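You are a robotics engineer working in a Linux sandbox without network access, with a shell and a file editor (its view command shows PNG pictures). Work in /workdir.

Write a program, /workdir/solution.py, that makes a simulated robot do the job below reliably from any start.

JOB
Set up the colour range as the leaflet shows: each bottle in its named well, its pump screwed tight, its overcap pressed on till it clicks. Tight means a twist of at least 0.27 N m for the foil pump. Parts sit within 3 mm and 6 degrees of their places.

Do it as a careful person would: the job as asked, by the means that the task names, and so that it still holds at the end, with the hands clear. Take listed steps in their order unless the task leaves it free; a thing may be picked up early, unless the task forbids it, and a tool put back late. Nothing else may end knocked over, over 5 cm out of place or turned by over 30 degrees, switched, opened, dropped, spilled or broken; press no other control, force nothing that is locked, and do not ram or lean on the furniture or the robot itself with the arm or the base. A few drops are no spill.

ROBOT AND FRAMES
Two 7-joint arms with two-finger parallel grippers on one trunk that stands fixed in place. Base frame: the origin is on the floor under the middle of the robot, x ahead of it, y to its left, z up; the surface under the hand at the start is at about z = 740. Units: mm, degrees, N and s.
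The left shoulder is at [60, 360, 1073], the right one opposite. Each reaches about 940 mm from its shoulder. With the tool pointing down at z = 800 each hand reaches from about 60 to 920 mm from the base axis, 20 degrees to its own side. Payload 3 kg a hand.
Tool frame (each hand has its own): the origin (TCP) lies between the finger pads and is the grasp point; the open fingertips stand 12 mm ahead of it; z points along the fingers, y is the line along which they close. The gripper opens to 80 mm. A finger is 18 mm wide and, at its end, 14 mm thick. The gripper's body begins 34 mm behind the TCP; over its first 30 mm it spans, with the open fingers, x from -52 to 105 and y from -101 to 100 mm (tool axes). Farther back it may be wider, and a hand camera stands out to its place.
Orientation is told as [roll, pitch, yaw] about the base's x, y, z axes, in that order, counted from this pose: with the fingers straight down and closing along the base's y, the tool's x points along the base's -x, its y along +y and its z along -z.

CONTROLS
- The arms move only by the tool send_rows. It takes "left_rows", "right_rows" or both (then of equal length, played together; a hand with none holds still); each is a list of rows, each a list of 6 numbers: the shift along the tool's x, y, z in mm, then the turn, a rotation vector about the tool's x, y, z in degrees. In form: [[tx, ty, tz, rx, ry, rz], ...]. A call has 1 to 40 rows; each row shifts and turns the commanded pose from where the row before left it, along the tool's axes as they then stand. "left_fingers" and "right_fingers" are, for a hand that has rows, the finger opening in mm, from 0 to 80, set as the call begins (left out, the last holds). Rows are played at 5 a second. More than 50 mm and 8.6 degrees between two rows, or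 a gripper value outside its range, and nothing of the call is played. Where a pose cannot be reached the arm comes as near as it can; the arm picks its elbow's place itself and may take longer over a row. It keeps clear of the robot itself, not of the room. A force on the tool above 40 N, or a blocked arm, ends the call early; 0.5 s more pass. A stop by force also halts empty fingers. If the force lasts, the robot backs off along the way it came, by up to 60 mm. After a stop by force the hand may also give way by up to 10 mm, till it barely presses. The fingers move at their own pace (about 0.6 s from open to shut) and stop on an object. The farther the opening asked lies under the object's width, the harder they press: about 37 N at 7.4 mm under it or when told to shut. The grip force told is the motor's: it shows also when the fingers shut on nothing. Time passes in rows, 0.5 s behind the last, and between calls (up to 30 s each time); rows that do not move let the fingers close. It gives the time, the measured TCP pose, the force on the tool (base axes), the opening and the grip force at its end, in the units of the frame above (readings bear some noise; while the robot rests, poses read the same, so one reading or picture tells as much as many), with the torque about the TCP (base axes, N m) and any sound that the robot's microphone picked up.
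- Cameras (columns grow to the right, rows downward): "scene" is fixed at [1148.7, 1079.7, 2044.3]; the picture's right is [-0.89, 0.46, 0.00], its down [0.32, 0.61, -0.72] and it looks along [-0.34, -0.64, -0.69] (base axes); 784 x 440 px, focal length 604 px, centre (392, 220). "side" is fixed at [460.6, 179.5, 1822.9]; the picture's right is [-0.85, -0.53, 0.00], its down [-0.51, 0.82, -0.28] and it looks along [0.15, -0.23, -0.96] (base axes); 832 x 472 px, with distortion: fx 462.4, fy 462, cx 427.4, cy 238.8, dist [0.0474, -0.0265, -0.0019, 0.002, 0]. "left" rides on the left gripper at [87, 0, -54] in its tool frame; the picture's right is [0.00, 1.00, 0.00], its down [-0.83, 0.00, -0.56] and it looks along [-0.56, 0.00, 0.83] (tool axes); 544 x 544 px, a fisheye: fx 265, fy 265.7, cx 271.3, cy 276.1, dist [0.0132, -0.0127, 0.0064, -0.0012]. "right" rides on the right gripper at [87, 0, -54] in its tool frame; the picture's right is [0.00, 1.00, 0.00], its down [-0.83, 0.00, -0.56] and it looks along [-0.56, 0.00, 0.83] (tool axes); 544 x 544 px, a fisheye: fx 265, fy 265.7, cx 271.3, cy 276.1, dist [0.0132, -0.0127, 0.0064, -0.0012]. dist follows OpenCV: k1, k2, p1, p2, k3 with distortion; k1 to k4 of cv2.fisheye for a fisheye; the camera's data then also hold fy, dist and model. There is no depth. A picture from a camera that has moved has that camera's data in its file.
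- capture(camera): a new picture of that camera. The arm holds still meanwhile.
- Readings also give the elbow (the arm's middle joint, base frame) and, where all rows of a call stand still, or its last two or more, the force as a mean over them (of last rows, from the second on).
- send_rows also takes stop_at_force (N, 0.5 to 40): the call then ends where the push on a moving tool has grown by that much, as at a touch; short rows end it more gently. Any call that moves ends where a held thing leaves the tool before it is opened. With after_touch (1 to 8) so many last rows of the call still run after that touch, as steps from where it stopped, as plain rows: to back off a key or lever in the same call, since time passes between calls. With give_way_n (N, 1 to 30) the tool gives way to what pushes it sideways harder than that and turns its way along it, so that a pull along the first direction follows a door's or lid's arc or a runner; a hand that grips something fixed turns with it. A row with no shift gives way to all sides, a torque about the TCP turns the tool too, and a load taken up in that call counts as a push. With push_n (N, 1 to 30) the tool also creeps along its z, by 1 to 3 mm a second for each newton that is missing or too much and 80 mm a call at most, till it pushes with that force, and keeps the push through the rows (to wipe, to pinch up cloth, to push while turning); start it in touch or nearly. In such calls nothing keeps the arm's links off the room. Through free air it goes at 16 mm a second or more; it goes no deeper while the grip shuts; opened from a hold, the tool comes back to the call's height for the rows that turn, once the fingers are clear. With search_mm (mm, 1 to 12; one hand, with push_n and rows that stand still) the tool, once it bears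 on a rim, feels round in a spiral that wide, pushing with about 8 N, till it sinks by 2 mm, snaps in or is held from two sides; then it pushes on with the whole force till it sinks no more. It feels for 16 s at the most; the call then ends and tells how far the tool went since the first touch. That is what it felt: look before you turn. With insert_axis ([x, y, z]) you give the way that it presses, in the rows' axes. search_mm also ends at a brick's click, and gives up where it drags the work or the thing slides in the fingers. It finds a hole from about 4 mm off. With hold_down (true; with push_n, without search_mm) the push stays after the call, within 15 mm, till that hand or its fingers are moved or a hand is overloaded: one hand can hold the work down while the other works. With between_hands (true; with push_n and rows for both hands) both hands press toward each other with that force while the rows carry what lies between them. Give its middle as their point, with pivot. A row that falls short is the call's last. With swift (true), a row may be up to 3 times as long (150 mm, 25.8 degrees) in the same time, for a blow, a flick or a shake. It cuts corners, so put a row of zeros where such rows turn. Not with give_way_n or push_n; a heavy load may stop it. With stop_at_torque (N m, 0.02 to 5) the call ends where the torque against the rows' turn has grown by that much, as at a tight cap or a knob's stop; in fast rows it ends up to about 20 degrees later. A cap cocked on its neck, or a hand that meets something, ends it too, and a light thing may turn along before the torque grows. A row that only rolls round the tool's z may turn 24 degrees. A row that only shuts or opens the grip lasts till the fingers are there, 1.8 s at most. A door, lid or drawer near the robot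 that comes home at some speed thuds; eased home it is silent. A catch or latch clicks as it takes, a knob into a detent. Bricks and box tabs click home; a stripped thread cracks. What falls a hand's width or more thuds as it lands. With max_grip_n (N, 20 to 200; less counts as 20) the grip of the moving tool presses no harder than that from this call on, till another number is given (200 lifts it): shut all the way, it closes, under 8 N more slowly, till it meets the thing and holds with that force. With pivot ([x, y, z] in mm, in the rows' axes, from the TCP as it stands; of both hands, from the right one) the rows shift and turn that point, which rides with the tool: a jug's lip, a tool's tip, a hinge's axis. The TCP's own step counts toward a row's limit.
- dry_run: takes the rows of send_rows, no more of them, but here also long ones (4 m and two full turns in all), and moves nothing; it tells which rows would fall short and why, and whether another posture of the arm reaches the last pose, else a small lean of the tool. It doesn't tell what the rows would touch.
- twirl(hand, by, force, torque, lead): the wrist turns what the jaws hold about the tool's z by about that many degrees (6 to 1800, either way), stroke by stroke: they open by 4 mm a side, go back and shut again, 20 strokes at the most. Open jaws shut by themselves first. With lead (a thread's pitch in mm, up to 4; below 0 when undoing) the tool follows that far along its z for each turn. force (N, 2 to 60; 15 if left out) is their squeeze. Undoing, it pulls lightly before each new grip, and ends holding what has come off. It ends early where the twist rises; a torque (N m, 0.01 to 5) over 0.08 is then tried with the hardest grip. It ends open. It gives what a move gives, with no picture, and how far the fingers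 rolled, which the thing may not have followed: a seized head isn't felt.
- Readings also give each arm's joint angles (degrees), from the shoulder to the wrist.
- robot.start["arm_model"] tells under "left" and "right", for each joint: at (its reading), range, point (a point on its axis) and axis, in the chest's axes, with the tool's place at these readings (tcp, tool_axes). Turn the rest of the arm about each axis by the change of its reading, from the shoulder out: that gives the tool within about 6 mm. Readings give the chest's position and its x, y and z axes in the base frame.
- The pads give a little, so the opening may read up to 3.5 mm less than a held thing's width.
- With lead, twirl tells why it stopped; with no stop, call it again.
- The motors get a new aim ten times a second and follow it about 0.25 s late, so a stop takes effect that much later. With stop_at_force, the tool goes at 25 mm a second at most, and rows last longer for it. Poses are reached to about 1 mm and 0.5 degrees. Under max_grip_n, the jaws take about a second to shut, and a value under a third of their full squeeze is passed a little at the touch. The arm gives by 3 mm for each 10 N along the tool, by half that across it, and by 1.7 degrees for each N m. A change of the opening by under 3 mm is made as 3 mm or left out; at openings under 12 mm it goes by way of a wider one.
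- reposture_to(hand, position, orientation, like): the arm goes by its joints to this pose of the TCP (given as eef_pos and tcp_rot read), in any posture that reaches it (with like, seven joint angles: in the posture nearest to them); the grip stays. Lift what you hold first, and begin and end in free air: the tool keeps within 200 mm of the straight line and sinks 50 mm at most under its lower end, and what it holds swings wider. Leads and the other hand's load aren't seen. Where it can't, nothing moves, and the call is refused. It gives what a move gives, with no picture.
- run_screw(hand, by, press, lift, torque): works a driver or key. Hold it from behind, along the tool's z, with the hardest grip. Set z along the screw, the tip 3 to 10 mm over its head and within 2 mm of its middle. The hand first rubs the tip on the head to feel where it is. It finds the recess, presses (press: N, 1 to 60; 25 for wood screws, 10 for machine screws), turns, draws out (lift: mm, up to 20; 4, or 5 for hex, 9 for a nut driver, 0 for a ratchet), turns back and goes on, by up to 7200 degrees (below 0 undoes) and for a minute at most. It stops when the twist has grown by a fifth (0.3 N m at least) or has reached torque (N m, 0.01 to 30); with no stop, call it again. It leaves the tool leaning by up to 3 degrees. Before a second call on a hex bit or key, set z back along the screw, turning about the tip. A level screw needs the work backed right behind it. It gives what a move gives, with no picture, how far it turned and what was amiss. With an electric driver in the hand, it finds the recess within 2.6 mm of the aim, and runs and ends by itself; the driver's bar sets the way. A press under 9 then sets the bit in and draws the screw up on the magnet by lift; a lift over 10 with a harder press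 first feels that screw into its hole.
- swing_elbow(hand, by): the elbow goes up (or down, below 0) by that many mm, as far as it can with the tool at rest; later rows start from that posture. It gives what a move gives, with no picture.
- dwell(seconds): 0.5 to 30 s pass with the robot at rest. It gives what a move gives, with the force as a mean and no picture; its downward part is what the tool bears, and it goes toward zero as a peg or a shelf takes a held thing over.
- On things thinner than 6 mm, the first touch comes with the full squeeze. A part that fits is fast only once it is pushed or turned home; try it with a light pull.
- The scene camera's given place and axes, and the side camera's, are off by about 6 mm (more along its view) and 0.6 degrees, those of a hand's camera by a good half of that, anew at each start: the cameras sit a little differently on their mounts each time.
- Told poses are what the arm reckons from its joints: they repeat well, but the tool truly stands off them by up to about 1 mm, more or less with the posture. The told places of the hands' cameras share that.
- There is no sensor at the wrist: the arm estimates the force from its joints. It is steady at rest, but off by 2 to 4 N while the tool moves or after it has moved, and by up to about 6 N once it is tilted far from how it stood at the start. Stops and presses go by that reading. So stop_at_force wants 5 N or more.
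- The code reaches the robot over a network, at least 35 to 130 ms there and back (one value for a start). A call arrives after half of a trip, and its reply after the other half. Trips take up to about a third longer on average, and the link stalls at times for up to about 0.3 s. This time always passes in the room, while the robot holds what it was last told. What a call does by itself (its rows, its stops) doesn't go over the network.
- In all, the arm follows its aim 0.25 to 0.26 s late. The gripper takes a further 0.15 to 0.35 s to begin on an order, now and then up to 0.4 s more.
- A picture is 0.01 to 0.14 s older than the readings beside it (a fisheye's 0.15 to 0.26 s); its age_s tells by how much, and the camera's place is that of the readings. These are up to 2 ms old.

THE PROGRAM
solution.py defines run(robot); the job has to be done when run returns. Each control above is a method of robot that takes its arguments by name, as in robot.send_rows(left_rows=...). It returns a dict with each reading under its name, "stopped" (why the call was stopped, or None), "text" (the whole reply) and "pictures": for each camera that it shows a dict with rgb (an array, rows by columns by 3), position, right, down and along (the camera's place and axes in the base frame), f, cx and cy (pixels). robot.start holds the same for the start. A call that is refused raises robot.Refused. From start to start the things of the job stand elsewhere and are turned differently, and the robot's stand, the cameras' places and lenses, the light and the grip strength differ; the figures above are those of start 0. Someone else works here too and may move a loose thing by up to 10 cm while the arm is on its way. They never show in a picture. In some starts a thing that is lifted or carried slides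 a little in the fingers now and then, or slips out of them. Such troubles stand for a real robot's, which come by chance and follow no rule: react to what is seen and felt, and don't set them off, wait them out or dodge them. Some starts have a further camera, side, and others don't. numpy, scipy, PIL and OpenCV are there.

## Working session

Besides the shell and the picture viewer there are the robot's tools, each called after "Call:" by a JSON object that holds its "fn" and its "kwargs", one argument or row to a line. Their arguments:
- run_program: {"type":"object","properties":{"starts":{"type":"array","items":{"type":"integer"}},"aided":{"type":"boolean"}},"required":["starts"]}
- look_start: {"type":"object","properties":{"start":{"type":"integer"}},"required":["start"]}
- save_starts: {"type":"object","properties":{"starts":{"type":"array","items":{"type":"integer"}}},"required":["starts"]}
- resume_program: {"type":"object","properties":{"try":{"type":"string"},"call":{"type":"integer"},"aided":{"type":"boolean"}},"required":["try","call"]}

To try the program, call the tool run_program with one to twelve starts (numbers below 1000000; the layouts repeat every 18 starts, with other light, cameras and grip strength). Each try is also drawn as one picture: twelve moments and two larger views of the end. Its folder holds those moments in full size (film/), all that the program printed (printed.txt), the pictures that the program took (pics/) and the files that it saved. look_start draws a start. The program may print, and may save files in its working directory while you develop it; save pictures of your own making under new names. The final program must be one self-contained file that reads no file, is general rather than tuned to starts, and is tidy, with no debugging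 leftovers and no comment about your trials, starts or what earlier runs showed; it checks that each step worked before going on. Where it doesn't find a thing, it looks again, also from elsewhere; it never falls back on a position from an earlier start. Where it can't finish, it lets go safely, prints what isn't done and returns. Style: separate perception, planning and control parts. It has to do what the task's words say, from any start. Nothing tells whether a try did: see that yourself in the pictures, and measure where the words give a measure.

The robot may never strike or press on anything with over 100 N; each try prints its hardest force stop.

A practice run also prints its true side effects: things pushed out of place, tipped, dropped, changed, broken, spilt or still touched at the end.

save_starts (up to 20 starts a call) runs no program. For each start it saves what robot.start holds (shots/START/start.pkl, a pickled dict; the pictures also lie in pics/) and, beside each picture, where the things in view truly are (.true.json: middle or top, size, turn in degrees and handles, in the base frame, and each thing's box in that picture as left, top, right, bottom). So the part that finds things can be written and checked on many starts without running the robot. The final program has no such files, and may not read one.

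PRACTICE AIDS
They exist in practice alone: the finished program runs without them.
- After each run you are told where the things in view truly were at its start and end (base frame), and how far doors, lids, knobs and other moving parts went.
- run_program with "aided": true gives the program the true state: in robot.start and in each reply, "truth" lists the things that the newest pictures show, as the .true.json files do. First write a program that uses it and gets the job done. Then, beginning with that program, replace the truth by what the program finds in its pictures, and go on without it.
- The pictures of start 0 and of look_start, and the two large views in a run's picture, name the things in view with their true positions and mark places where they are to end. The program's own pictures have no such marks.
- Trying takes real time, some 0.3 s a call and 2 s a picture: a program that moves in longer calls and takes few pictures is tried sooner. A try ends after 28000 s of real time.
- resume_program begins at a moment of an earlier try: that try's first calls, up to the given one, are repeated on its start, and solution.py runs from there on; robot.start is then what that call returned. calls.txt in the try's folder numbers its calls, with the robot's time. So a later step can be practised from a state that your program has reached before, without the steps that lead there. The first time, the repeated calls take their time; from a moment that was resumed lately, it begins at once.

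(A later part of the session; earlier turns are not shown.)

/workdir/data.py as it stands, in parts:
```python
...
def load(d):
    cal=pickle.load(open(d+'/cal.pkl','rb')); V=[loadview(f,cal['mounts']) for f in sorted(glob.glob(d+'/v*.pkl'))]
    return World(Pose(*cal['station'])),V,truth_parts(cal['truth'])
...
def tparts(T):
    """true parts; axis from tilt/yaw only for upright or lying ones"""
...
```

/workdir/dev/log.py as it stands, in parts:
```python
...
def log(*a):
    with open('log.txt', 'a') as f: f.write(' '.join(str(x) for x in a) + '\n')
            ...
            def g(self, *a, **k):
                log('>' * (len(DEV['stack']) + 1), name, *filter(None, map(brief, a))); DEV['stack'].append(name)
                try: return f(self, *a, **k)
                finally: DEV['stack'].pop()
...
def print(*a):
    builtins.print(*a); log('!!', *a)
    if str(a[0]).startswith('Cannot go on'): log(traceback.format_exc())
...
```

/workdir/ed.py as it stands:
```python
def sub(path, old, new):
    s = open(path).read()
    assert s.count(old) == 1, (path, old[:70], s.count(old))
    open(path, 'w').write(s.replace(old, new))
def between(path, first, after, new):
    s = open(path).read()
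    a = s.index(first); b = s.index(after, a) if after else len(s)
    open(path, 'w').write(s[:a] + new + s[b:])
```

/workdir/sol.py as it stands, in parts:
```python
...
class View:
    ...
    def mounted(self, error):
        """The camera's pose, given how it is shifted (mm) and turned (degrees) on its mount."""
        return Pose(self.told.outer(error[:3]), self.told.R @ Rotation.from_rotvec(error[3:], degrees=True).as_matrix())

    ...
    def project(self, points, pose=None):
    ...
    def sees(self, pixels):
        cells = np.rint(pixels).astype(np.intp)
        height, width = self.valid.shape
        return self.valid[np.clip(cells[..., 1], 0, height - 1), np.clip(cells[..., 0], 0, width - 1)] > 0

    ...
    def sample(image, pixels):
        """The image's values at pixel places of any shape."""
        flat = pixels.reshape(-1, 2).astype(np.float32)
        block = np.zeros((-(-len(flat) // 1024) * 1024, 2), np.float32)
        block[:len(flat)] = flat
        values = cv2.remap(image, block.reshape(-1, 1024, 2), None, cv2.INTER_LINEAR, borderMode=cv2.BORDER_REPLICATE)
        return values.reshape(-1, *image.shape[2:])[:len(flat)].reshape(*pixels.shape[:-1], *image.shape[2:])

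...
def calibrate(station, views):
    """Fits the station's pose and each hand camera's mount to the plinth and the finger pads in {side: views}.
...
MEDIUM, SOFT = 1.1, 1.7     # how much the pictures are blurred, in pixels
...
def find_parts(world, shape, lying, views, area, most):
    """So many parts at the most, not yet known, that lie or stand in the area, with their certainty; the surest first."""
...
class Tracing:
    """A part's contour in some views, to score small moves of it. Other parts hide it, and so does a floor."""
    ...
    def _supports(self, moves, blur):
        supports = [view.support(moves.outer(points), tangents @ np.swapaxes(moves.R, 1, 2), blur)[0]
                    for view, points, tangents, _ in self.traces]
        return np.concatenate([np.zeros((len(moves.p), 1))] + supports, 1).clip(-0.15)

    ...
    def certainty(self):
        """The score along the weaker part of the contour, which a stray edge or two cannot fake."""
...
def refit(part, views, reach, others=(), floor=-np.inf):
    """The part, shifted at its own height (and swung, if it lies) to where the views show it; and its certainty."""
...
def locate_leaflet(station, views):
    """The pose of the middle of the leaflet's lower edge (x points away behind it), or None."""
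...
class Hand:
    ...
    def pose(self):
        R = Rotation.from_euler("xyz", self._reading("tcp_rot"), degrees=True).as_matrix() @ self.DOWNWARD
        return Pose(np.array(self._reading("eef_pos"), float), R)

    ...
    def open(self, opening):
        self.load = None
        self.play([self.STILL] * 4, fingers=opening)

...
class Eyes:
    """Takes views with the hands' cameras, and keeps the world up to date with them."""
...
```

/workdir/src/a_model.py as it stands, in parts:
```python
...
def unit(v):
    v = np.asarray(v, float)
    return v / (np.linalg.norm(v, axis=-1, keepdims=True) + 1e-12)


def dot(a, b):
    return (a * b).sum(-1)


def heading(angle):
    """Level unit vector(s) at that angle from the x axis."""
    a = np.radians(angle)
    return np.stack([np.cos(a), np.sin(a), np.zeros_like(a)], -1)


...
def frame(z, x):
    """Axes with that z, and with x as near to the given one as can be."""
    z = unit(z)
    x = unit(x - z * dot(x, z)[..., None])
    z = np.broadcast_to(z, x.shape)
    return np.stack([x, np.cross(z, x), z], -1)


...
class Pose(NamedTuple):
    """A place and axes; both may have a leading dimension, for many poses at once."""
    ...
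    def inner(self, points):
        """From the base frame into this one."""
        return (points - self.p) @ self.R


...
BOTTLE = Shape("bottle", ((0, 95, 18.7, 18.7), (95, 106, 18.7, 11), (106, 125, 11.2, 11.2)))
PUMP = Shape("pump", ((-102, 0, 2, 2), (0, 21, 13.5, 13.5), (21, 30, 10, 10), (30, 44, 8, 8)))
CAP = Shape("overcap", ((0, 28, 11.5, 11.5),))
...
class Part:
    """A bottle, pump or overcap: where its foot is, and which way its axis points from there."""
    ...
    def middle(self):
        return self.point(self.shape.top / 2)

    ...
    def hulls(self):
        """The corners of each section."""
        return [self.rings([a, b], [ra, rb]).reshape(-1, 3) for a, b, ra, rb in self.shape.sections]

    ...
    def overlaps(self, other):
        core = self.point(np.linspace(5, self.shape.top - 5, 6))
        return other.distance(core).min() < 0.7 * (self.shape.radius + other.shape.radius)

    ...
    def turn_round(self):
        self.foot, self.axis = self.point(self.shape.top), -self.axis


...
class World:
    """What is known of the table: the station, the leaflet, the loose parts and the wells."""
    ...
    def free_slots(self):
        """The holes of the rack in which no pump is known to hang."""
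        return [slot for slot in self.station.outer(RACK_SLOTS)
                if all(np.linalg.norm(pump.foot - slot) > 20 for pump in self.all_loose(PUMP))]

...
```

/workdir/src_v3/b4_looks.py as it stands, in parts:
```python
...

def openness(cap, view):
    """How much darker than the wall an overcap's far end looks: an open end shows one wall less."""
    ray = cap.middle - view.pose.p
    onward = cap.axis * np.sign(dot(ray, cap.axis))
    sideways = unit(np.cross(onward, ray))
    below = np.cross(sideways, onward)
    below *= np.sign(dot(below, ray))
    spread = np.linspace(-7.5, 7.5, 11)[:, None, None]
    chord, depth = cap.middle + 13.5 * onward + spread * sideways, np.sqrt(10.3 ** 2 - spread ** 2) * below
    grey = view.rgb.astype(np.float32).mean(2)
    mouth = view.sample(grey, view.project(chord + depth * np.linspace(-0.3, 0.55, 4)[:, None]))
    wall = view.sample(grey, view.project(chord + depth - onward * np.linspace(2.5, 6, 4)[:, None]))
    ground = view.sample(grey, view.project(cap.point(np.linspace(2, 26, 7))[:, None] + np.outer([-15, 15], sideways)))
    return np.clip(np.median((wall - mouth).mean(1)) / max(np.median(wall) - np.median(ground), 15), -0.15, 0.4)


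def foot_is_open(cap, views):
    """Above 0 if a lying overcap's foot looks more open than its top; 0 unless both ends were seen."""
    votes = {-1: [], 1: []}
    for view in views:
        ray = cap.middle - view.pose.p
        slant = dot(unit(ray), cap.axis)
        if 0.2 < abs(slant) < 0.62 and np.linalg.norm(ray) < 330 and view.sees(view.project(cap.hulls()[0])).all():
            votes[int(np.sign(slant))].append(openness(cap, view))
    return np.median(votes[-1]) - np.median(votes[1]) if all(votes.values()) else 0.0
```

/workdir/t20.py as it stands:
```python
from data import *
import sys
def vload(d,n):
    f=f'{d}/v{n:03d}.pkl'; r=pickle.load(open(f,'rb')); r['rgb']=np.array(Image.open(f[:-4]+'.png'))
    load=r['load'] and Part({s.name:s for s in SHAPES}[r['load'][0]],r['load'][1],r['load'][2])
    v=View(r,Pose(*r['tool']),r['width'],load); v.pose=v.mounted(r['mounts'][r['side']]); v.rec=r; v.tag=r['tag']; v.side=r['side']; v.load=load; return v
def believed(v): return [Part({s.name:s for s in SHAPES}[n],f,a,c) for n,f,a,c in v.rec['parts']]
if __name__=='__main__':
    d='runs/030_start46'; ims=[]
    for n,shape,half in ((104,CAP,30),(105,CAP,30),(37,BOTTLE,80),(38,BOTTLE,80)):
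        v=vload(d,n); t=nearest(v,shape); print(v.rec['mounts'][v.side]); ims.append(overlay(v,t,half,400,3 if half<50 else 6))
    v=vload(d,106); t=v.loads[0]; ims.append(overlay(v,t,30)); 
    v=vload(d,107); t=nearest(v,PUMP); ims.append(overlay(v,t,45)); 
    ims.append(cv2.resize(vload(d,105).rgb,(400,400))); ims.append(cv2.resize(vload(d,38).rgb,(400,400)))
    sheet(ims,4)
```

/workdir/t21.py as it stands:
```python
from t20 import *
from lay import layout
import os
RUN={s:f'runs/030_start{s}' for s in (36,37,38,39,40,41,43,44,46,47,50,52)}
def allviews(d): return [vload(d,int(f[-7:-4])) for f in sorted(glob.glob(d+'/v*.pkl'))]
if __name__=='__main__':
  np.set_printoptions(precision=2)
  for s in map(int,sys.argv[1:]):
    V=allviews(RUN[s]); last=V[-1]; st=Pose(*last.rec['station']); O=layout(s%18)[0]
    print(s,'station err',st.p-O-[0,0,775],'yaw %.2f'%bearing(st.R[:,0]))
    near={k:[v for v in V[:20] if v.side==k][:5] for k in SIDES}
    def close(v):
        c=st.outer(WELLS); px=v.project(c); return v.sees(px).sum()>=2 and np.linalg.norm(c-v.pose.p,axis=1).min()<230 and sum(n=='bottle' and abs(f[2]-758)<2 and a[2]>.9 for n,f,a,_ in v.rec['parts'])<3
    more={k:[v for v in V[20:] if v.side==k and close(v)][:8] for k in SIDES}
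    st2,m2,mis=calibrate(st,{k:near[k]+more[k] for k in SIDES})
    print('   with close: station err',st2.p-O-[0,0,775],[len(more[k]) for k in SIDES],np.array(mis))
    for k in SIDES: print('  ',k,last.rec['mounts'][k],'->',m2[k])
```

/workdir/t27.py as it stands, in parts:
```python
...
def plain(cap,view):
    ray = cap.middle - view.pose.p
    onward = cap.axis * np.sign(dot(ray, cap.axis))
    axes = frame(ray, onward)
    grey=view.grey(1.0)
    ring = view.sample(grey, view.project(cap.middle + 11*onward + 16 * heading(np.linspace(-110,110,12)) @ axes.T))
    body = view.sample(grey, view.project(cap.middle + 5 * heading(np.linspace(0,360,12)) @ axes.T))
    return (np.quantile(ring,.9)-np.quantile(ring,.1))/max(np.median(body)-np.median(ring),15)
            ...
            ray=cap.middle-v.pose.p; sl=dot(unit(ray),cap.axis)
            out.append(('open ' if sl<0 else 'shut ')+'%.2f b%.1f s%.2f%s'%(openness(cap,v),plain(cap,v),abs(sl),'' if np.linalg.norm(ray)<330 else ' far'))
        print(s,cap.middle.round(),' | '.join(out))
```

```bash
cd /workdir; python - <<'E'
from ed import *
between('src/b4_looks.py','def openness',None,'''def openness(cap, view):
    """How much more of the ground shows through an overcap's far end than through its two walls; and how far to trust it."""
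    ray = cap.middle - view.pose.p
    onward = cap.axis * np.sign(dot(ray, cap.axis))
    sideways = unit(np.cross(onward, ray))
    below = np.cross(sideways, onward)
    below *= np.sign(dot(below, ray))
    spread = np.linspace(-7.5, 7.5, 11)[:, None, None]
    chord, depth = cap.middle + 13.5 * onward + spread * sideways, np.sqrt(10.3 ** 2 - spread ** 2) * below
    around = cap.middle + 11 * onward + 16 * heading(np.linspace(-110, 110, 24)) @ frame(ray, onward).T
    smooth = cv2.GaussianBlur(view.rgb.astype(np.float32), (0, 0), 0.7)
    mouth, wall, ground = (view.sample(smooth, view.project(points)) for points in (
        chord + depth * np.linspace(-0.3, 0.55, 4)[:, None], chord + depth - onward * np.linspace(2.5, 6, 4)[:, None], around))
    veil = np.median(wall, (0, 1)) - np.median(ground, 0)
    contrast = max(veil @ veil, 25.0 ** 2)
    clutter = np.ptp(np.quantile(ground @ veil, [0.1, 0.9])) / contrast
    return np.clip(np.median((wall - mouth).mean(1) @ veil) / contrast, -0.1, 0.4), 1 / (1 + clutter ** 2)


def foot_is_open(cap, views):
    """Above 0 if a lying overcap's foot looks like its open end, below 0 if its top does."""
    vote = 0.0
    for view in views:
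        ray = cap.middle - view.pose.p
        slant = dot(unit(ray), cap.axis)
        if 0.2 < abs(slant) < 0.62 and np.linalg.norm(ray) < 330 and view.sees(view.project(cap.hulls()[0])).all():
            share, trust = openness(cap, view)
            vote -= np.sign(slant) * trust * (share - 0.15)
    return vote
''')
s=open('t27.py').read()
s=s.replace("'%.2f b%.1f s%.2f%s'%(openness(cap,v),plain(cap,v),abs(sl),'' if np.linalg.norm(ray)<330 else ' far'))","'%.2f w%.1f%s'%(*openness(cap,v),'' if .2<abs(sl)<.62 else ' x'))").replace("print(s,cap.middle.round(),","print(s,cap.middle.round()[:2],np.array([foot_is_open(cap,[v for v,_ in g[:k]]) for k in range(2,len(g)+1,2)]),")
open('t27.py','w').write(s)
E
python build.py dev/log.py; python t27.py
```

```text
2307 lines
36 [671.  78.] [0.12 0.26] open 0.28 w1.0 | shut 0.39 w0.9 x | open 0.26 w1.0 | shut 0.12 w0.9
36 [616. -27.] [0.23] open 0.34 w0.9 | shut 0.10 w1.0
36 [742. 345.] [0.2] open 0.40 w0.6 | shut 0.08 w0.8
36 [547. 182.] [0.21] open 0.40 w0.1 | shut -0.04 w0.9
36 [580. 341.] [0.26] open 0.37 w0.8 | shut 0.04 w0.8
36 [592. -32.] [0.25] open 0.26 w0.9 | shut 0.00 w1.0
37 [824. 108.] [0.12 0.28] open 0.30 w1.0 x | shut 0.02 w0.9 | open 0.24 w1.0 | shut 0.05 w0.7
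37 [747. 208.] [0.11] shut 0.01 w0.7 | open 0.17 w0.6
37 [643.  39.] [0.07 0.09 0.19 0.37] open 0.23 w0.9 | shut 0.12 w0.4 x | open 0.29 w0.6 | shut 0.25 w0.5 | open 0.27 w0.8 | shut 0.40 w0.6 x | open 0.38 w0.7 | shut 0.12 w0.9
37 [565. 161.] [0.22 0.43] shut 0.06 w0.5 | open 0.38 w0.8 | shut 0.10 w0.5 | open 0.40 w0.7
37 [602. 344.] [-0.01 -0.11] open 0.01 w0.7 | shut 0.05 w0.9 | open 0.07 w0.5 | shut 0.21 w0.8
37 [675. -53.] [] open -0.10 w1.0
37 [753. -66.] [] open 0.31 w0.1
40 [654. 361.] [0.26] open 0.40 w0.5 | shut -0.10 w0.5
40 [606. 189.] [0.2] shut 0.02 w0.9 | open 0.26 w0.7
40 [565. 369.] [0.19] open 0.38 w0.9 | shut 0.16 w0.9
40 [561.  54.] [0.18] shut 0.04 w0.8 | open 0.27 w0.7
40 [472. 283.] [0.19] shut -0.03 w0.8 | open 0.30 w0.4
46 [ 566. -171.] [0.32] shut -0.04 w1.0 | open 0.30 w0.9
46 [694. 132.] [0.26] open 0.26 w1.0 | shut -0.00 w1.0
46 [505. -45.] [0.09 0.31] shut 0.19 w1.0 x | open 0.24 w1.0 | shut 0.03 w0.9 | open 0.27 w0.9
46 [503. 168.] [0.2] open 0.27 w1.0 | shut 0.06 w1.0
46 [464. 125.] [0.27] open 0.29 w0.9 | shut -0.04 w0.8
50 [683. 319.] [0.29] open 0.40 w0.6 | shut -0.08 w0.6
50 [411. 309.] [0.21 0.29 0.63 0.67] open 0.40 w0.4 | shut -0.07 w0.5 | open 0.33 w0.4 | shut -0.10 w0.5 x | open 0.37 w0.6 | shut -0.07 w0.9 | open -0.10 w0.1 | shut 0.08 w1.0
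50 [436.  86.] [0.18] shut 0.11 w1.0 | open 0.29 w0.9
50 [425. 406.] [0.11 0.05 0.29] open 0.40 w0.4 x | shut -0.00 w0.7 | open -0.04 w0.4 | shut -0.10 w0.7 x | open 0.32 w0.1 x | shut -0.10 w1.0
50 [610. 341.] [0.13] open 0.35 w0.3 | shut -0.05 w0.4
52 [709. 357.] [0.13] shut 0.15 w0.9 | open 0.29 w1.0
52 [681. 163.] [0.31] open 0.40 w1.0 | shut 0.04 w0.5
52 [521.  81.] [0.42] shut -0.10 w0.9 | open 0.39 w0.9
52 [459. 401.] [0.21 0.38] open 0.34 w0.8 | shut -0.07 w0.3 | open 0.37 w0.6 | shut 0.02 w0.4
52 [850. 233.] [0.15 0.36 0.51 0.51] shut -0.03 w0.6 x | open 0.31 w0.9 | shut 0.09 w0.6 x | open 0.37 w1.0 | shut -0.10 w0.6 x | open 0.30 w0.9 | shut -0.10 w0.5 x | open 0.29 w1.0 x
52 [519. 161.] [0.13 0.28] open 0.18 w0.9 | shut -0.00 w0.7 | open 0.24 w1.0 | shut 0.06 w0.6
```

```bash
cd /workdir/runs; for s in 38 39 41 44 47; do echo == $s; grep -B5 -m1 "slipped out" 030_start$s/log.txt | cut -c1-60,95-420; done; ls 030_start38 | grep -v "^v" ; cat 030_start38/printed.txt | tail -5; python - <<'E'
import pickle
r=pickle.load(open('030_start38/v060.pkl','rb')); print([t for t in r['truth'] if 'pump' in t['name']][:2])
E
```

```text
== 38
   649 r 4 {'n': 200.0, 'fingers': 0.0} t 918.8 p [637.2, -3 39 F [-0.5, 0.7, 0.2] Tz 0.07 w 26.0 g 32.9  
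   650 r 11  t 921.5 p [636.9, -376.9, 1005.2] r [  0.   0. z -0.2 w 26.0 g 33.3 true-err [0.9, -0.7, -0.1] tilt 0 yaw -90.0 
>> insert clear
   652 r 2  t 922.7 p [637.2, -376.3, 1035.1] r [  0.   0. --0.08 w 26.0 g 33.8 true-err [0.1, -0.2, -0.2] tilt 0 yaw -90.0 
   653 r 8  t 924.3 p [717.5, -266.9, 1042.0] r [ -1.  -1. -0.06 w 0.0 g 26.5 true-err [-37.4, -174.1, 156.7] tilt 0 yaw -15.0 ['heard: thud', 'stopped in row 5 (right hand): the held thing left the tool; the commanded pose is now the measured one']
!! the pump slipped out of the right hand; trying anew
== 39
   148 r 1  t 193.7 p [399.1, 117.6, 893.9] r [ -0.   0. -15 w 42.0 g 0.0  
   149 r 7 {'force': 7.0} t 195.7 p [399.2, 116.9, 868.2] r 7, 0.5] Tz 0.0 w 42.0 g 0.1  
   150 r 4 {'n': 20.0, 'fingers': 0.0} t 197.8 p [399.3, 1177 F [-0.4, 0.7, 2.8] Tz 0.0 w 22.6 g 17.8  
   151 r 4 {'n': 200.0, 'fingers': 0.0} t 199.2 p [399.3, 1167 F [-0.3, 0.7, 2.8] Tz 0.0 w 22.6 g 29.6  
   152 r 2  t 200.4 p [399.3, 117.5, 888.0] r [  0.  -0. -15.01 w 12.6 g 0.1 true-err [1.2, 0.7, 19.7] tilt 0 yaw -128.0 ['stopped in row 2 (right hand): the held thing left the tool; the commanded pose is now the measured one']
!! the blue bottle slipped out of the right hand; trying ane
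== 41
   122 l 4 {'n': 200.0, 'fingers': 0.0} t 162.1 p [713.0, 22F [-0.9, 0.6, 2.2] Tz 0.05 w 22.6 g 34.1  
   123 l 2  t 163.0 p [713.0, 226.8, 887.7] r [ 0.  0. 45.]  22.6 g 33.7 true-err [1.2, 0.0, 0.2] tilt 0 yaw 143.0 
>> insert white
   125 l 7  t 165.1 p [713.6, 226.9, 1032.9] r [ 0.  0. 45.]6 w 22.2 g 34.0 true-err [0.7, 0.2, 0.4] tilt 0 yaw 143.0 
   126 l 7  t 166.4 p [716.9, 147.6, 1033.9] r [ 0.  0. 44.] w 0.0 g 26.2 true-err [13.0, 49.9, 157.4] tilt 0 yaw -110.0 ['heard: thud', 'stopped in row 3 (left hand): the held thing left the tool; the commanded pose is now the measured one']
!! the white bottle slipped out of the left hand; trying ane
== 44
   refit overcap@[674.3, 14.4, 761.5]ax[0.98, 0.2, 0.0] move [0.3, -0.6, 0.5] tilt 90 yaw -168.0
   92 l 1  t 124.2 p [677.2, 15.1, 792.3] r [-0. 15. 12.] q76.7 g 0.1  
   93 l 7 {'force': 7.0} t 126.2 p [676.6, 15.3, 766.5] r [-2] Tz 0.18 w 36.7 g 0.1  
   94 l 4 {'n': 20.0, 'fingers': 0.0} t 128.6 p [676.6, 15.3-0.5, 1.6, 0.3] Tz 0.19 w 21.8 g 18.3  
   95 l 2  t 129.6 p [676.4, 15.5, 786.1] r [ 0. 15. 12.] q72.1 g 0.2 true-err [-0.0, 0.0, 0.1] tilt 90 yaw -34.0 
!! the overcap slipped out of the left hand; trying anew
== 47
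   190 l 4 {'n': 200.0, 'fingers': 0.0} t 271.6 p [690.5, 35F [0.4, 1.5, -0.2] Tz -0.07 w 22.2 g 35.5  
   191 l 2  t 272.6 p [690.0, 360.0, 888.5] r [ 0. -0. 60.] w 22.2 g 36.1 true-err [0.0, 0.1, 0.4] tilt 0 yaw 70.0 
>> insert amber
   193 l 7  t 274.7 p [690.8, 359.6, 1033.3] r [ 0. -0. 60.] w 22.2 g 35.9 true-err [-0.2, -0.3, 0.2] tilt 0 yaw 70.0 
   194 l 15  t 277.1 p [679.2, 77.7, 1035.3] r [-0.  0. 14.]w 0.0 g 28.2 true-err [73.9, -20.7, 159.2] tilt 0 yaw 94.0 ['heard: thud', 'stopped in row 10 (left hand): the held thing left the tool; the commanded pose is now the measured one']
!! the amber bottle slipped out of the left hand; trying ane
calls.txt
film
film.png
log.txt
pics
printed.txt
solution.py
the pump slipped out of the right hand; trying anew
Cannot go on: 'NoneType' object has no attribute 'shape'
Not done: the black well has no clicked overcap; the white well has no clicked overcap; the blue well has no clicked overcap; the amber well has no clicked overcap; the clear well has no tight pump.
[{'name': 'foil pump', 'centre': [637.0, -226.0, 829.0], 'size': [27.0, 27.0, 132.0], 'yaw': -90.0, 'tilt': 0, 'foot_top_z': [763.0, 895.0]}, {'name': 'pump overcap', 'centre': [635.0, 134.0, 761.0], 'size': [23.0, 23.0, 28.0], 'yaw': -73.0, 'tilt': 90, 'foot_top_z': [750.0, 773.0]}]
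```

```bash
cd /workdir; cat jobsim.py | head -80; cat scr.py | head -40; cat lay.py | head -30
```

```text
"""kinematic dry run of the whole job: planning + routes + code paths, no pictures"""
import sol,sys,time,pickle,traceback,copy
from sol import *
import t13
import warnings; warnings.simplefilter('ignore'); np.set_printoptions(precision=1,suppress=True,linewidth=200)
LEAF=pickle.load(open('leaflets.pkl','rb'))
class Fake:
    class Refused(Exception): pass
    def __init__(s):
        s.start=dict(t13.start); s.r=dict(s.start); s.r['text']=''; s.r['stopped']=None; s.ch={k:Chain(s.start,k) for k in SIDES}; s.rows=0; s.calls=0; s.bad=0
        for c in s.ch.values(): c.low=c.low-c.MARGIN; c.high=c.high+c.MARGIN
        s.pose={k:Pose(np.array(s.r[k+'_eef_pos']),Rotation.from_euler('xyz',s.r[k+'_tcp_rot'],degrees=True).as_matrix()@Hand.DOWNWARD) for k in SIDES}
    def setp(s,k,p,R,q):
        s.pose[k]=Pose(p,R); s.r=dict(s.r); s.r[k+'_eef_pos']=p.tolist(); s.r[k+'_tcp_rot']=Rotation.from_matrix(R@Hand.DOWNWARD).as_euler('xyz',degrees=True).tolist(); s.r[k+'_joint angles']=np.degrees(q).tolist()
    def send_rows(s,**kw):
        k='left' if 'left_rows' in kw else 'right'; p,R=s.pose[k]; q=np.radians(s.r[k+'_joint angles']); s.calls+=1
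        for row in kw[k+'_rows']:
            row=np.array(row); assert np.linalg.norm(row[:3])<=50 and np.linalg.norm(row[3:])<=(24 if abs(row[:5]).max()<1e-9 or abs(row[3:5]).max()<1e-9 else 8.6),row
            p,R=p+R@row[:3],R@Rotation.from_rotvec(row[3:],degrees=True).as_matrix(); s.rows+=1
            if abs(row).max()>0:
                qq,m=s.ch[k]._descend(Pose(p[None],R[None]),q[None],6,False); q=qq[0]
                if m[0]>3: s.bad+=1
        s.setp(k,p,R,q); s.r['stopped']='torque' if 'stop_at_torque' in kw else None
        if k+'_fingers' in kw: s.r[k+'_width']=kw[k+'_fingers']; s.r[k+'_grip_force']=0
        return s.r
    def dwell(s,**kw): return s.r
    def dry_run(s,**kw): return {'text':''}
    def reposture_to(s,hand,position,orientation,like):
        s.setp(hand,np.array(position),Rotation.from_euler('xyz',orientation,degrees=True).as_matrix()@Hand.DOWNWARD,np.radians(like)); OUT.append('RP'); return s.r
OUT=[]
def sink(self,point):
    self.shift(point-self.aim.p); return 3.0 if sys._getframe(1).f_code.co_name in('lower','press','put_down') else 0.
Hand.sink=sink
def shut(self,*l):
    f=sys._getframe(1).f_locals; r=self.link.readings; r[self.side+'_width']=f['fit'].width; r[self.side+'_grip_force']=20
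Hand.shut=shut
def bear(self,*a): self.link.snaps+=1
Hand.bear_down=bear
Eyes.view=lambda s,h:1; Eyes.confirm=lambda *a:None; Eyes.measure=lambda *a:True; Eyes.check_grip=lambda *a:None
sol.foot_is_open=lambda c,v:1.0 if len(v)>1 else 0.
_pick=Skills.pick
def pick(self,t):
    OUT.append(f"{t.part.shape.name[0]}{'*' if 'lay_aside' in [f.name for f in traceback.extract_stack()] else ''}[{t13.show(t).replace('phi ','').replace('cost ','').split(' pick')[0]}]"); return _pick(self,t)
Skills.pick=pick
sol.print=lambda *a:OUT.append('!!'+str(a[0]))
for s in map(int,sys.argv[1:]):
    OUT.clear(); t0=time.time(); f=Fake(); job=Job(f); w=t13.world_of(s)
    l=LEAF.get(s) if isinstance(LEAF,dict) else LEAF[s]
    w.leaflet=Pose(*l) if l is not None else Pose(w.station.outer([140.,0,-29.5]),np.eye(3))
    for p in w.loose: p.oriented=p.shape is not CAP
    job.eyes.get_bearings=lambda: setattr(job.arms,'world',w)
    try: job.work(); job.finish()
    except Exception: traceback.print_exc()
    print(s,' '.join(OUT),'rows',f.rows,'calls',f.calls,'bad',f.bad,'t',round(time.time()-t0),flush=True)
import re,sys,ast,numpy as np
def rows(path):
    tag=None
    for n,l in enumerate(open(path),1):
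        if l.startswith('>'): tag=l.strip('> \n'); 
        m=re.match(r"\s+(\d+) ([lr]) (\S+) (\{.*?\})? ?t ([\d.]+) p (\[.*?\]) r \[(.*?)\] q7 (\S+) F (\[.*?\]) Tz (\S+) w (\S+) g (\S+) pump (\[.*?\]) bottle (\[.*?\]) yaw (\S+) tilt (\S+) rel (\S+)(.*)",l)
        if m: yield dict(n=n,tag=tag,call=int(m[1]),side=m[2],rows=m[3],opt=ast.literal_eval(m[4]) if m[4] else {},p=eval(m[6]),r=[float(x) for x in m[7].split()],q7=int(m[8]),F=eval(m[9]),w=float(m[11]),g=float(m[12]),pump=eval(m[13]),yaw=float(m[15]),tilt=int(m[16]),rel=float(m[17]),more=m[18])
if __name__=='__main__':
  for d in sys.argv[1:]:
    last=None;prev=None;lim=False
    for r in rows(f'runs/{d}/log.txt'):
        if r['tag']!=last: print('\n',d,r['tag'],r['side'],end=': '); last=r['tag']
        lim|='limit' in r['more'] or 'out of reach' in r['more']
        if r['opt'].get('n')==200: print(f"[grip d{r['p'][2]-r['pump'][2]:.1f} w{r['w']} g{r['g']:.0f} q{r['q7']}",end=' '); lim=False
        if r['opt'].get('fingers',0)>30 and prev and prev['w']<30: print(f"open d{r['p'][2]-r['pump'][2]:.1f} q{r['q7']}{' LIM' if lim else ''} tilt{r['tilt']}]",end=' ')
        prev=r
from cam import *
def layout(s):
    T=json.load(open(f'sv/{s}/truth.json')); P=[t for t in T if t['name']=='foil pump']; rx,ry,_=P[0]['centre']
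    return np.array([rx+117.3,ry+196.5,0]),[t for t in T if t['name']=='display bottle'],[t for t in T if t['name']=='pump overcap']
if __name__=='__main__':
  ims=[]
  for s in range(18):
    O,B,C=layout(s)
    print(s,O[:2],'B',[(int(b['centre'][0]-O[0]),int(b['centre'][1]-O[1]))+(('L',int(b['yaw'])) if b['tilt']>45 else ()) for b in B],'C',[(int(b['centre'][0]-O[0]),int(b['centre'][1]-O[1])) for b in C])
    c=Cam(loadpic(f'sv/{s}/L4.pkl')); 
    o=c.ortho(O[0]-260,O[0]+420,O[1]-560,O[1]+660,742,res=3.0)
    for y in range(-500,700,100): cv2.line(o,(int((660-y)/3),88),(int((660-y)/3),92),(255,0,0))
    cv2.putText(o,str(s),(5,20),0,0.7,(255,255,0),2); ims.append(o)
  ims+=[ims[0]*0]*2
  Image.fromarray(np.vstack([np.hstack(ims[i:i+4]) for i in range(0,20,4)])).save('v/a.png')
```

```bash
cd /workdir; cat > t28.py <<'E'
from t21 import *
def feats(part,views,others,floor=-np.inf):
    T=Tracing(part,views,others,floor)
    if not T.traces: return None
    sup=T._supports(Pose(np.zeros((1,3)),np.eye(3)[None]),MEDIUM)[0][1:]; w=T.weights[1:]
    P=np.vstack([t[1] for t in T.traces]); tan=np.vstack([t[2] for t in T.traces]); vi=np.concatenate([np.full(len(t[1]),i) for i,t in enumerate(T.traces)])
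    return dict(sup=sup,w=w,along=(P-part.foot)@part.axis,cos=np.abs(tan@part.axis),view=vi,q=T.certainty())
out=[]
for s in map(int,sys.argv[2:]):
    d=RUN[s]; V=[v for v in allviews(d)[:30]]; ref=V[-1] if V[-1].tag!=('survey',) else None
    S=[v for v in V if v.tag==('survey',)]
    near={k:[v for v in S if v.side==k][:5] for k in ('right','left')}
    st,m,_=calibrate(Pose(*S[-1].rec['station']),near)
    for v in S: v.pose=v.mounted(m[v.side])
    w=World(st); w.leaflet=locate_leaflet(st,near['right'][::2]+near['left'][::2]+S[12::5]); T=tparts(S[-1].rec['truth'])
    for shape,lying in ((BOTTLE,0),(BOTTLE,1),(PUMP,0),(PUMP,1),(CAP,1),(CAP,0)):
        if shape is PUMP and not lying: found=[refit(Part(PUMP,x),S,3.0,w.parts,x[2]-1) for x in w.free_slots()]
        else: found=find_parts(w,shape,bool(lying),S,Eyes.USUAL_AREA,9)
        if shape is BOTTLE and lying:
            for p,q in found[:3]:
                f=replace(p); f.turn_round(); found.append(refit(f,S,8.0,w.parts))
        add=[]
        for p,q in found:
            t=min((t for t in T if t.shape is shape),key=lambda t:np.linalg.norm(t.middle-p.middle)); e=np.linalg.norm((t.middle-p.middle)[:2])
            true=e<10 and t.lying==p.lying
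            if true and shape is BOTTLE and lying: true=1 if (st.inner(p.middle)*[0,1,0])@p.axis>0 or abs(p.axis[0])>.7 and (st.inner(p.middle)*[1,0,0])@p.axis>0 else 2
            out.append(dict(s=s,shape=shape.name,lying=lying,true=int(true),part=(p.foot,p.axis),f=feats(p,S,w.parts,p.foot[2]-1 if shape is PUMP and not lying else -1e9)))
            if true==1 and not any(p.overlaps(o) for o in add): add.append(p)
        w.loose+=add
    print(s,len(w.loose),flush=True)
pickle.dump(out,open(sys.argv[1],'wb'))
E
(OMP_NUM_THREADS=1 python t28.py v/c1.pkl 36 37 38 39 40 41 & OMP_NUM_THREADS=1 python t28.py v/c2.pkl 43 44 46 47 50 52; wait) 2>&1 | tail -20
```

```text
36 15
43 15
37 15
44 15
38 15
46 15
39 15
47 15
40 15
50 15
41 15
52 15
```

```bash
cd /workdir; cat > t29.py <<'E'
import pickle,numpy as np
np.set_printoptions(precision=2,suppress=True,linewidth=200)
D=[d for f in ('v/c1.pkl','v/c2.pkl') for d in pickle.load(open(f,'rb')) if d['f']]
def weak(sup,w,share,pad=30.):
    sup=np.r_[0,sup]; w=np.r_[pad,w]; o=np.argsort(sup); b=np.cumsum(w[o])-w[o]; k=o[b<share*w.sum()]; return np.average(sup[k],weights=w[k])
def split(f,share,c=.9):
    m=f['cos']>c; return weak(f['sup'][m],f['w'][m],share,15),weak(f['sup'][~m],f['w'][~m],share,15)
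M={'cur':lambda f:f['q'],'w50':lambda f:weak(f['sup'],f['w'],.5),'min1':lambda f:min(split(f,1)),'min.8':lambda f:min(split(f,.8)),'min.7':lambda f:min(split(f,.7)),
   'geo.7':lambda f:np.sqrt(np.prod(np.clip(split(f,.7),0,1))),'geo.85':lambda f:np.sqrt(np.prod(np.clip(split(f,.85),0,1)))}
for shape,lying in (('bottle',0),('bottle',1),('pump',0),('pump',1),('overcap',1),('overcap',0)):
    print(shape,lying)
    for name,m in M.items():
        t,f,r=(np.sort([m(d['f']) for d in D if (d['shape'],d['lying'],d['true'])==(shape,lying,k)]) for k in (1,0,2))
        print('   %-7s'%name,'true',t[:7],'med %.2f'%np.median(t) if len(t) else '','false',f[::-1][:6],'reversed' if len(r) else '',r[::-1][:4] if len(r) else '')
E
python t29.py
```

```text
bottle 0
   cur     true [0.13 0.16 0.19 0.19 0.2  0.21 0.24] med 0.37 false [0.05 0.03 0.02 0.01 0.01 0.01]  
   w50     true [0.04 0.07 0.08 0.09 0.1  0.1  0.14] med 0.27 false [-0.02 -0.03 -0.04 -0.04 -0.05 -0.05]  
   min1    true [0.2  0.24 0.24 0.26 0.26 0.27 0.29] med 0.46 false [0.16 0.13 0.12 0.12 0.12 0.11]  
   min.8   true [0.11 0.14 0.16 0.17 0.17 0.18 0.21] med 0.39 false [0.07 0.05 0.04 0.04 0.02 0.02]  
   min.7   true [0.07 0.1  0.12 0.13 0.13 0.13 0.17] med 0.35 false [ 0.01  0.01  0.01 -0.01 -0.01 -0.01]  
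   geo.7   true [0.12 0.17 0.18 0.19 0.2  0.21 0.24] med 0.37 false [0.03 0.02 0.02 0.   0.   0.  ]  
   geo.85  true [0.19 0.24 0.25 0.26 0.27 0.28 0.31] med 0.43 false [0.1  0.09 0.09 0.07 0.07 0.05]  
bottle 1
   cur     true [0.13 0.24 0.28 0.35 0.37 0.38 0.52] med 0.37 false [0.21 0.2  0.2  0.2  0.19 0.19] reversed [0.29 0.25 0.18 0.17]
   w50     true [0.01 0.1  0.18 0.24 0.27 0.29 0.45] med 0.27 false [0.1  0.08 0.07 0.06 0.06 0.06] reversed [0.15 0.1  0.05 0.04]
   min1    true [0.15 0.28 0.29 0.32 0.32 0.32 0.48] med 0.32 false [0.17 0.16 0.15 0.15 0.15 0.15] reversed [0.28 0.23 0.16 0.14]
   min.8   true [0.07 0.2  0.2  0.2  0.23 0.25 0.4 ] med 0.23 false [0.04 0.04 0.04 0.04 0.04 0.03] reversed [0.16 0.11 0.08 0.05]
   min.7   true [0.04 0.13 0.15 0.16 0.19 0.2  0.36] med 0.19 false [ 0.    0.   -0.   -0.   -0.   -0.01] reversed [0.11 0.05 0.04 0.02]
   geo.7   true [0.1  0.21 0.24 0.27 0.3  0.31 0.46] med 0.30 false [0.03 0.03 0.   0.   0.   0.  ] reversed [0.22 0.14 0.09 0.07]
   geo.85  true [0.17 0.3  0.31 0.34 0.36 0.37 0.52] med 0.36 false [0.15 0.13 0.13 0.12 0.12 0.11] reversed [0.31 0.25 0.16 0.16]
pump 0
   cur     true [0.1  0.14 0.16 0.16 0.17 0.17 0.17] med 0.22 false []  
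   w50     true [0.   0.04 0.04 0.06 0.06 0.07 0.07] med 0.11 false []  
   min1    true [0.16 0.17 0.18 0.25 0.25 0.26 0.27] med 0.32 false []  
   min.8   true [0.05 0.06 0.09 0.15 0.15 0.15 0.15] med 0.22 false []  
   min.7   true [0.01 0.03 0.05 0.09 0.09 0.09 0.1 ] med 0.17 false []  
   geo.7   true [0.06 0.07 0.1  0.14 0.14 0.14 0.14] med 0.20 false []  
   geo.85  true [0.14 0.17 0.17 0.21 0.21 0.23 0.23] med 0.28 false []  
pump 1
   cur     true []  false [0.17 0.16 0.16 0.15 0.15 0.14]  
   w50     true []  false [0.04 0.04 0.04 0.03 0.03 0.03]  
   min1    true []  false [0.14 0.13 0.09 0.05 0.03 0.01]  
   min.8   true []  false [ 0.04  0.02 -0.02 -0.05 -0.06 -0.07]  
   min.7   true []  false [ 0.01 -0.02 -0.06 -0.08 -0.09 -0.09]  
   geo.7   true []  false [0.03 0.   0.   0.   0.   0.  ]  
   geo.85  true []  false [0.12 0.11 0.03 0.   0.   0.  ]  
overcap 1
   cur     true [0.14 0.15 0.15 0.18 0.18 0.19 0.21] med 0.30 false [0.06 0.06 0.06 0.06 0.06 0.06]  
   w50     true [0.04 0.05 0.05 0.06 0.06 0.09 0.09] med 0.18 false [-0.01 -0.03 -0.03 -0.04 -0.04 -0.04]  
   min1    true [0.22 0.22 0.23 0.26 0.26 0.26 0.27] med 0.35 false [0.18 0.17 0.16 0.16 0.16 0.16]  
   min.8   true [0.13 0.14 0.16 0.16 0.17 0.17 0.18] med 0.27 false [0.07 0.07 0.06 0.06 0.06 0.06]  
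   min.7   true [0.08 0.09 0.11 0.12 0.12 0.12 0.13] med 0.21 false [0.04 0.03 0.03 0.03 0.02 0.01]  
   geo.7   true [0.15 0.16 0.16 0.19 0.19 0.2  0.23] med 0.33 false [0.05 0.05 0.04 0.04 0.04 0.04]  
   geo.85  true [0.22 0.22 0.23 0.24 0.27 0.28 0.31] med 0.40 false [0.15 0.13 0.12 0.12 0.12 0.11]  
overcap 0
   cur     true []  false [0.06 0.06 0.06 0.05 0.05 0.05]  
   w50     true []  false [-0.02 -0.03 -0.03 -0.03 -0.03 -0.03]  
   min1    true []  false [0.2  0.19 0.19 0.19 0.19 0.18]  
   min.8   true []  false [0.07 0.07 0.07 0.07 0.07 0.07]  
   min.7   true []  false [0.03 0.03 0.02 0.02 0.02 0.02]  
   geo.7   true []  false [0.06 0.05 0.04 0.04 0.03 0.03]  
   geo.85  true []  false [0.16 0.14 0.13 0.11 0.11 0.11]  
```

```bash
cd /workdir; cat > scr3.py <<'E'
import re,sys,glob,numpy as np
n=0
for f in sorted(sum((glob.glob(f'runs/{a}*/log.txt') for a in sys.argv[1:]),[])):
    for l in open(f):
        m=re.match(r"\s+held (\w+) gain (\S+) moved (\[.*?\]) swung (\S+) before true-err (\[.*?\]) tilt (\S+) yaw \S+ after true-err (\[.*?\])",l)
        if m:
            n+=1; mv,b,a=(np.array(eval(m[i])) for i in (3,5,7))
            if np.linalg.norm(mv)>2.4 or np.linalg.norm(b)>2.8 or float(m[2])>.1: print(f[5:16],m[1][:6],'gain',m[2],'moved',mv,'swung',m[4],'before',b,'tilt',m[6],'after',a)
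print(n)
E
python scr3.py 030 028 029
```

```text
028_start0/ bottle gain 0.12 moved [-2.1  0.   1.5] swung 1.2 before [ 0.1  0.2 -0.4] tilt 0 after [ 1.1  2.  -1.9]
028_start0/ pump gain 0.09 moved [-3.8  0.   4.2] swung 2.6 before [0.6 0.8 0.4] tilt 0 after [-2.   0.8 -4.7]
028_start0/ pump gain 0.04 moved [-2.9  0.   2.8] swung 1.8 before [ 0.4  0.1 -0.1] tilt 0 after [-2.   1.5 -2.9]
028_start0/ overca gain 0.11 moved [ 1.6  0.  -0.9] swung 5.3 before [ 1.1 -1.3  0.3] tilt 90 after [ 0.6 -0.9  2. ]
028_start4/ bottle gain 0.10 moved [-1.9  0.   1.6] swung 1.0 before [-0.1 -0.6 -0.3] tilt 0 after [ 0.9 -2.3 -1.9]
028_start4/ bottle gain 0.09 moved [-4.5  0.   0.6] swung 2.6 before [-0.3  0.  -0.5] tilt 0 after [ 2.  -3.9 -1.1]
028_start4/ pump gain 0.01 moved [-2.5  0.   0.4] swung 1.2 before [-0.3  0.6  0.3] tilt 0 after [-2.7 -0.  -0.1]
028_start4/ pump gain 0.08 moved [-2.8  0.  -0.6] swung 1.9 before [ 0.2  1.  -0.1] tilt 0 after [2.9 0.2 0.5]
028_start4/ overca gain 0.17 moved [-3.3  0.   1.9] swung 0.9 before [-0.3 -0.1 -0. ] tilt 0 after [-2.1 -3.1  1.4]
028_start4/ overca gain 0.22 moved [ 5.1  0.  -3.5] swung 6.1 before [-0.1 -1.8 -3.2] tilt 89 after [-0.1  0.2  2.6]
028_start7/ bottle gain 0.09 moved [-3.   0.   2.6] swung 1.0 before [-0.8  0.2  0.8] tilt 0 after [ 0.7  2.8 -1.7]
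028_start7/ bottle gain 0.08 moved [-3.5  0.   2.1] swung 0.8 before [-0.9  0.6 -0.5] tilt 0 after [-1.9  4.3 -1.7]
028_start7/ bottle gain 0.07 moved [-5.   0.  -4.6] swung 5.5 before [-1.3  1.6  0. ] tilt 0 after [ 2.3 -2.   4.6]
028_start7/ pump gain 0.02 moved [-2.9  0.   1.6] swung 0.4 before [-0.6  1.1 -0.7] tilt 0 after [-1.3  3.9 -2.3]
028_start7/ pump gain 0.05 moved [-4.2  0.   0.7] swung 1.6 before [-0.3  0.2 -0.6] tilt 0 after [-0.3  4.4 -1.3]
028_start7/ pump gain 0.03 moved [-2.3  0.   0.7] swung 0.0 before [-0.9  0.2 -0.2] tilt 0 after [-2.5  1.8 -0.9]
028_start7/ overca gain 0.26 moved [1.7 0.  4.3] swung 0.8 before [-0.1  0.5  3.6] tilt 0 after [-0.1 -1.4 -0.6]
028_start7/ overca gain 0.07 moved [-2.   0.   1.6] swung 2.5 before [-0.9 -0.3  0.1] tilt 0 after [-2.1  1.9  0.4]
028_start7/ overca gain 0.08 moved [-2.2  0.   1.9] swung 2.2 before [-0.4 -0.4  0.2] tilt 1 after [0.3 2.4 0.4]
028_start7/ overca gain 0.21 moved [-0.3  0.   0.9] swung 2.8 before [-0.4 -0.6  0.7] tilt 3 after [ 0.2 -0.2  0.1]
030_start36 overca gain 0.12 moved [-2.   0.  -1.6] swung 3.7 before [ 0.3  0.4 -2.8] tilt 1 after [ 0.5  0.2 -0.3]
030_start36 overca gain 0.14 moved [1.4 0.  0.3] swung 2.8 before [ 0.3 -0.   0.1] tilt 0 after [ 0.1  0.7 -1.1]
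030_start37 bottle gain 0.03 moved [-5.8  0.   2.3] swung 6.3 before [-0.3  0.8 -0.4] tilt 0 after [ 2.8 -4.6 -1.1]
030_start37 bottle gain 0.01 moved [-2.9  0.  -3.4] swung 3.0 before [ 0.9 -0.3  0.6] tilt 0 after [-1.2  1.7  4. ]
030_start37 pump gain 0.04 moved [-2.8  0.  -0.8] swung 2.9 before [-0.5 -0.1  0.1] tilt 1 after [ 1.9 -1.5  1. ]
030_start37 pump gain 0.03 moved [-2.4  0.  -0.5] swung 2.6 before [-0.4  0.4 -0.2] tilt 0 after [ 1.7 -0.8  0.3]
030_start37 overca gain 0.34 moved [0.8 0.  1. ] swung 1.4 before [ 0.4 -0.   1. ] tilt 1 after [ 0.5  0.1 -0.3]
030_start37 overca gain 0.34 moved [-2.1  0.   3. ] swung 0.0 before [-0.3  3.  -0.5] tilt 90 after [-0.3  3.4 -4.1]
030_start37 overca gain 0.10 moved [-1.8  0.   2.2] swung 0.0 before [-0.5  0.8 -0.2] tilt 90 after [ 1.8  0.8 -1.9]
030_start37 overca gain 0.23 moved [0.1 0.  1. ] swung 10.4 before [-0.7  0.1 -1.8] tilt 1 after [ 0.   0.1 -2.6]
030_start38 bottle gain 0.24 moved [3.2 0.  7.4] swung 1.0 before [ 0.8 -1.5  7.7] tilt 1 after [ 1.3 -2.3 -0.3]
030_start38 bottle gain 0.06 moved [ 2.7  0.  -2.6] swung 3.6 before [ 4.2 -3.6  1. ] tilt 0 after [ 1.6 -1.   1.9]
030_start38 pump gain 0.13 moved [ 0.1  0.  -1.9] swung 0.4 before [-0.1 -0.1  0.6] tilt 0 after [-0.5 -0.1  2.5]
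030_start40 bottle gain 0.27 moved [3.5 0.  0.1] swung 2.8 before [-1.1 -1.1 -1.6] tilt 2 after [-0.1  0.4  1.4]
030_start40 pump gain 0.12 moved [-0.7  0.  -1.4] swung 0.8 before [-0.4 -0.4 -0.4] tilt 0 after [0.1 0.  1. ]
030_start40 overca gain 0.27 moved [-0.8  0.  -0.5] swung 0.3 before [-0.3  0.7 -0.2] tilt 90 after [ 0.4  0.  -0.2]
030_start40 overca gain 0.03 moved [7.8 0.  7.1] swung 4.8 before [-0.2  0.5  0.6] tilt 1 after [ 0.1  0.1 -9.9]
030_start46 bottle gain 0.07 moved [ 0.2  0.  -0.7] swung 0.3 before [-1.2 -3.1 -0.3] tilt 0 after [-1.1 -2.8  0.4]
030_start46 bottle gain 0.00 moved [0. 0. 0.] swung 0.0 before [-2.2 -3.   0.7] tilt 0 after [-2.2 -3.   0.7]
030_start46 bottle gain 0.13 moved [-2.8  0.  -0.1] swung 2.8 before [-0.4 -3.4  0.2] tilt 0 after [ 1.  -5.7  1.1]
030_start46 bottle gain 0.13 moved [ 5.4  0.  -1.4] swung 5.3 before [-3.1 -7.9  0.3] tilt 6 after [-1.7 -2.5  0.6]
030_start46 bottle gain 0.03 moved [-2.4  0.   0.3] swung 2.5 before [ 0.8 -0.4 -0.1] tilt 0 after [-1.   1.3 -0.4]
030_start46 overca gain 0.11 moved [-0.2  0.   0.5] swung 1.5 before [-0.3 -1.4  2.3] tilt 0 after [-0.4 -1.9  2. ]
030_start46 overca gain 0.14 moved [-0.4  0.  -0.3] swung 1.6 before [-1.1 -1.5  1.1] tilt 1 after [-1.1 -1.6  1.6]
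030_start46 overca gain 0.07 moved [-3.1  0.   2.1] swung 0.0 before [ 0.6 -0.2 -8. ] tilt 1 after [  0.9  -0.2 -11.7]
030_start46 overca gain 0.04 moved [ 4.1  0.  -4.1] swung 1.0 before [ -0.3  -0.6 -12.1] tilt 0 after [-1.8 -0.9 -6.4]
030_start46 overca gain 0.04 moved [-0.5  0.   0. ] swung 0.0 before [-1.4 -2.6 -0.2] tilt 0 after [-1.5 -3.2 -0.2]
030_start47 bottle gain 0.04 moved [2.3 0.  9.4] swung 0.4 before [-3.1  3.3  0.4] tilt 90 after [-3.3  3.4 -9.3]
030_start50 bottle gain 0.15 moved [-1.6  0.   5.1] swung 6.3 before [-0.5 -0.3  0.3] tilt 90 after [-0.5 -0.5 -5. ]
030_start50 overca gain 0.15 moved [6.1 0.  5.3] swung 4.1 before [ 1.1 -1.5 -1.6] tilt 179 after [ 1.5 -1.9 -9.6]
030_start50 overca gain 0.28 moved [-7.   0.  -5.1] swung 3.6 before [ 0.6 -1.4 -9.8] tilt 176 after [ 0.2 -0.9 -1.1]
030_start50 overca gain -0.01 moved [3.2 0.  3. ] swung 0.8 before [ 0.8 -0.3 -0.8] tilt 180 after [ 0.8 -0.4 -5.2]
030_start50 overca gain 0.10 moved [-1.5  0.  -1.7] swung 0.8 before [ 0.9 -1.2 -4.7] tilt 180 after [ 1.  -1.3 -2.4]
030_start50 overca gain 0.11 moved [-3.1  0.  -3. ] swung 0.0 before [ 0.2 -1.1 -5. ] tilt 180 after [ 0.3 -1.1 -0.7]
030_start50 overca gain 0.03 moved [-0.7  0.  -1.1] swung 1.4 before [ 0.6 -0.5 -5.3] tilt 180 after [ 0.8 -0.7 -4. ]
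030_start50 overca gain 0.50 moved [-2.2  0.  -3.5] swung 0.0 before [ 3.7 -3.2 -0.4] tilt 90 after [ 0.9 -0.4  0.6]
030_start50 overca gain 0.05 moved [6.1 0.  5.6] swung 4.5 before [ 0.9 -0.7 -1.7] tilt 179 after [  1.2  -1.  -10. ]
030_start50 overca gain 0.28 moved [-6.1  0.  -6.1] swung 0.0 before [ 0.3 -1.7 -9.7] tilt 180 after [ 0.3 -1.7 -1.1]
030_start50 overca gain 0.17 moved [0.6 0.  0.5] swung 1.0 before [ 1.4 -1.8 -0.9] tilt 179 after [ 1.4 -1.8 -1.6]
030_start50 overca gain 0.14 moved [-0.9  0.  -0.7] swung 1.6 before [ 1.4 -1.4 -1.9] tilt 179 after [ 1.4 -1.3 -0.8]
030_start50 overca gain 0.12 moved [0.7 0.  0.6] swung 1.4 before [ 0.6 -1.6 -0.1] tilt 179 after [ 0.7 -1.7 -1. ]
030_start50 overca gain 0.28 moved [1.4 0.  0.2] swung 0.8 before [ 0.1 -0.6  0.6] tilt 89 after [ 0.8 -1.4  1.5]
030_start50 overca gain 0.04 moved [9.3 0.  8.7] swung 5.5 before [ 1.3 -1.  -0.6] tilt 0 after [  1.8  -1.1 -13.4]
030_start52 pump gain 0.11 moved [-3.1  0.  -0.8] swung 2.8 before [ 0.4 -0.3 -0.2] tilt 0 after [ 3.5 -0.3  0.7]
030_start52 overca gain 0.12 moved [-1.   0.  -1.1] swung 0.0 before [-3.9  0.3 -0.7] tilt 90 after [-4.1  0.3  0.7]
030_start52 overca gain 0.14 moved [-0.5  0.  -0.3] swung 1.9 before [ 0.3  0.  -0.9] tilt 180 after [ 0.1  0.1 -0.3]
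192
```

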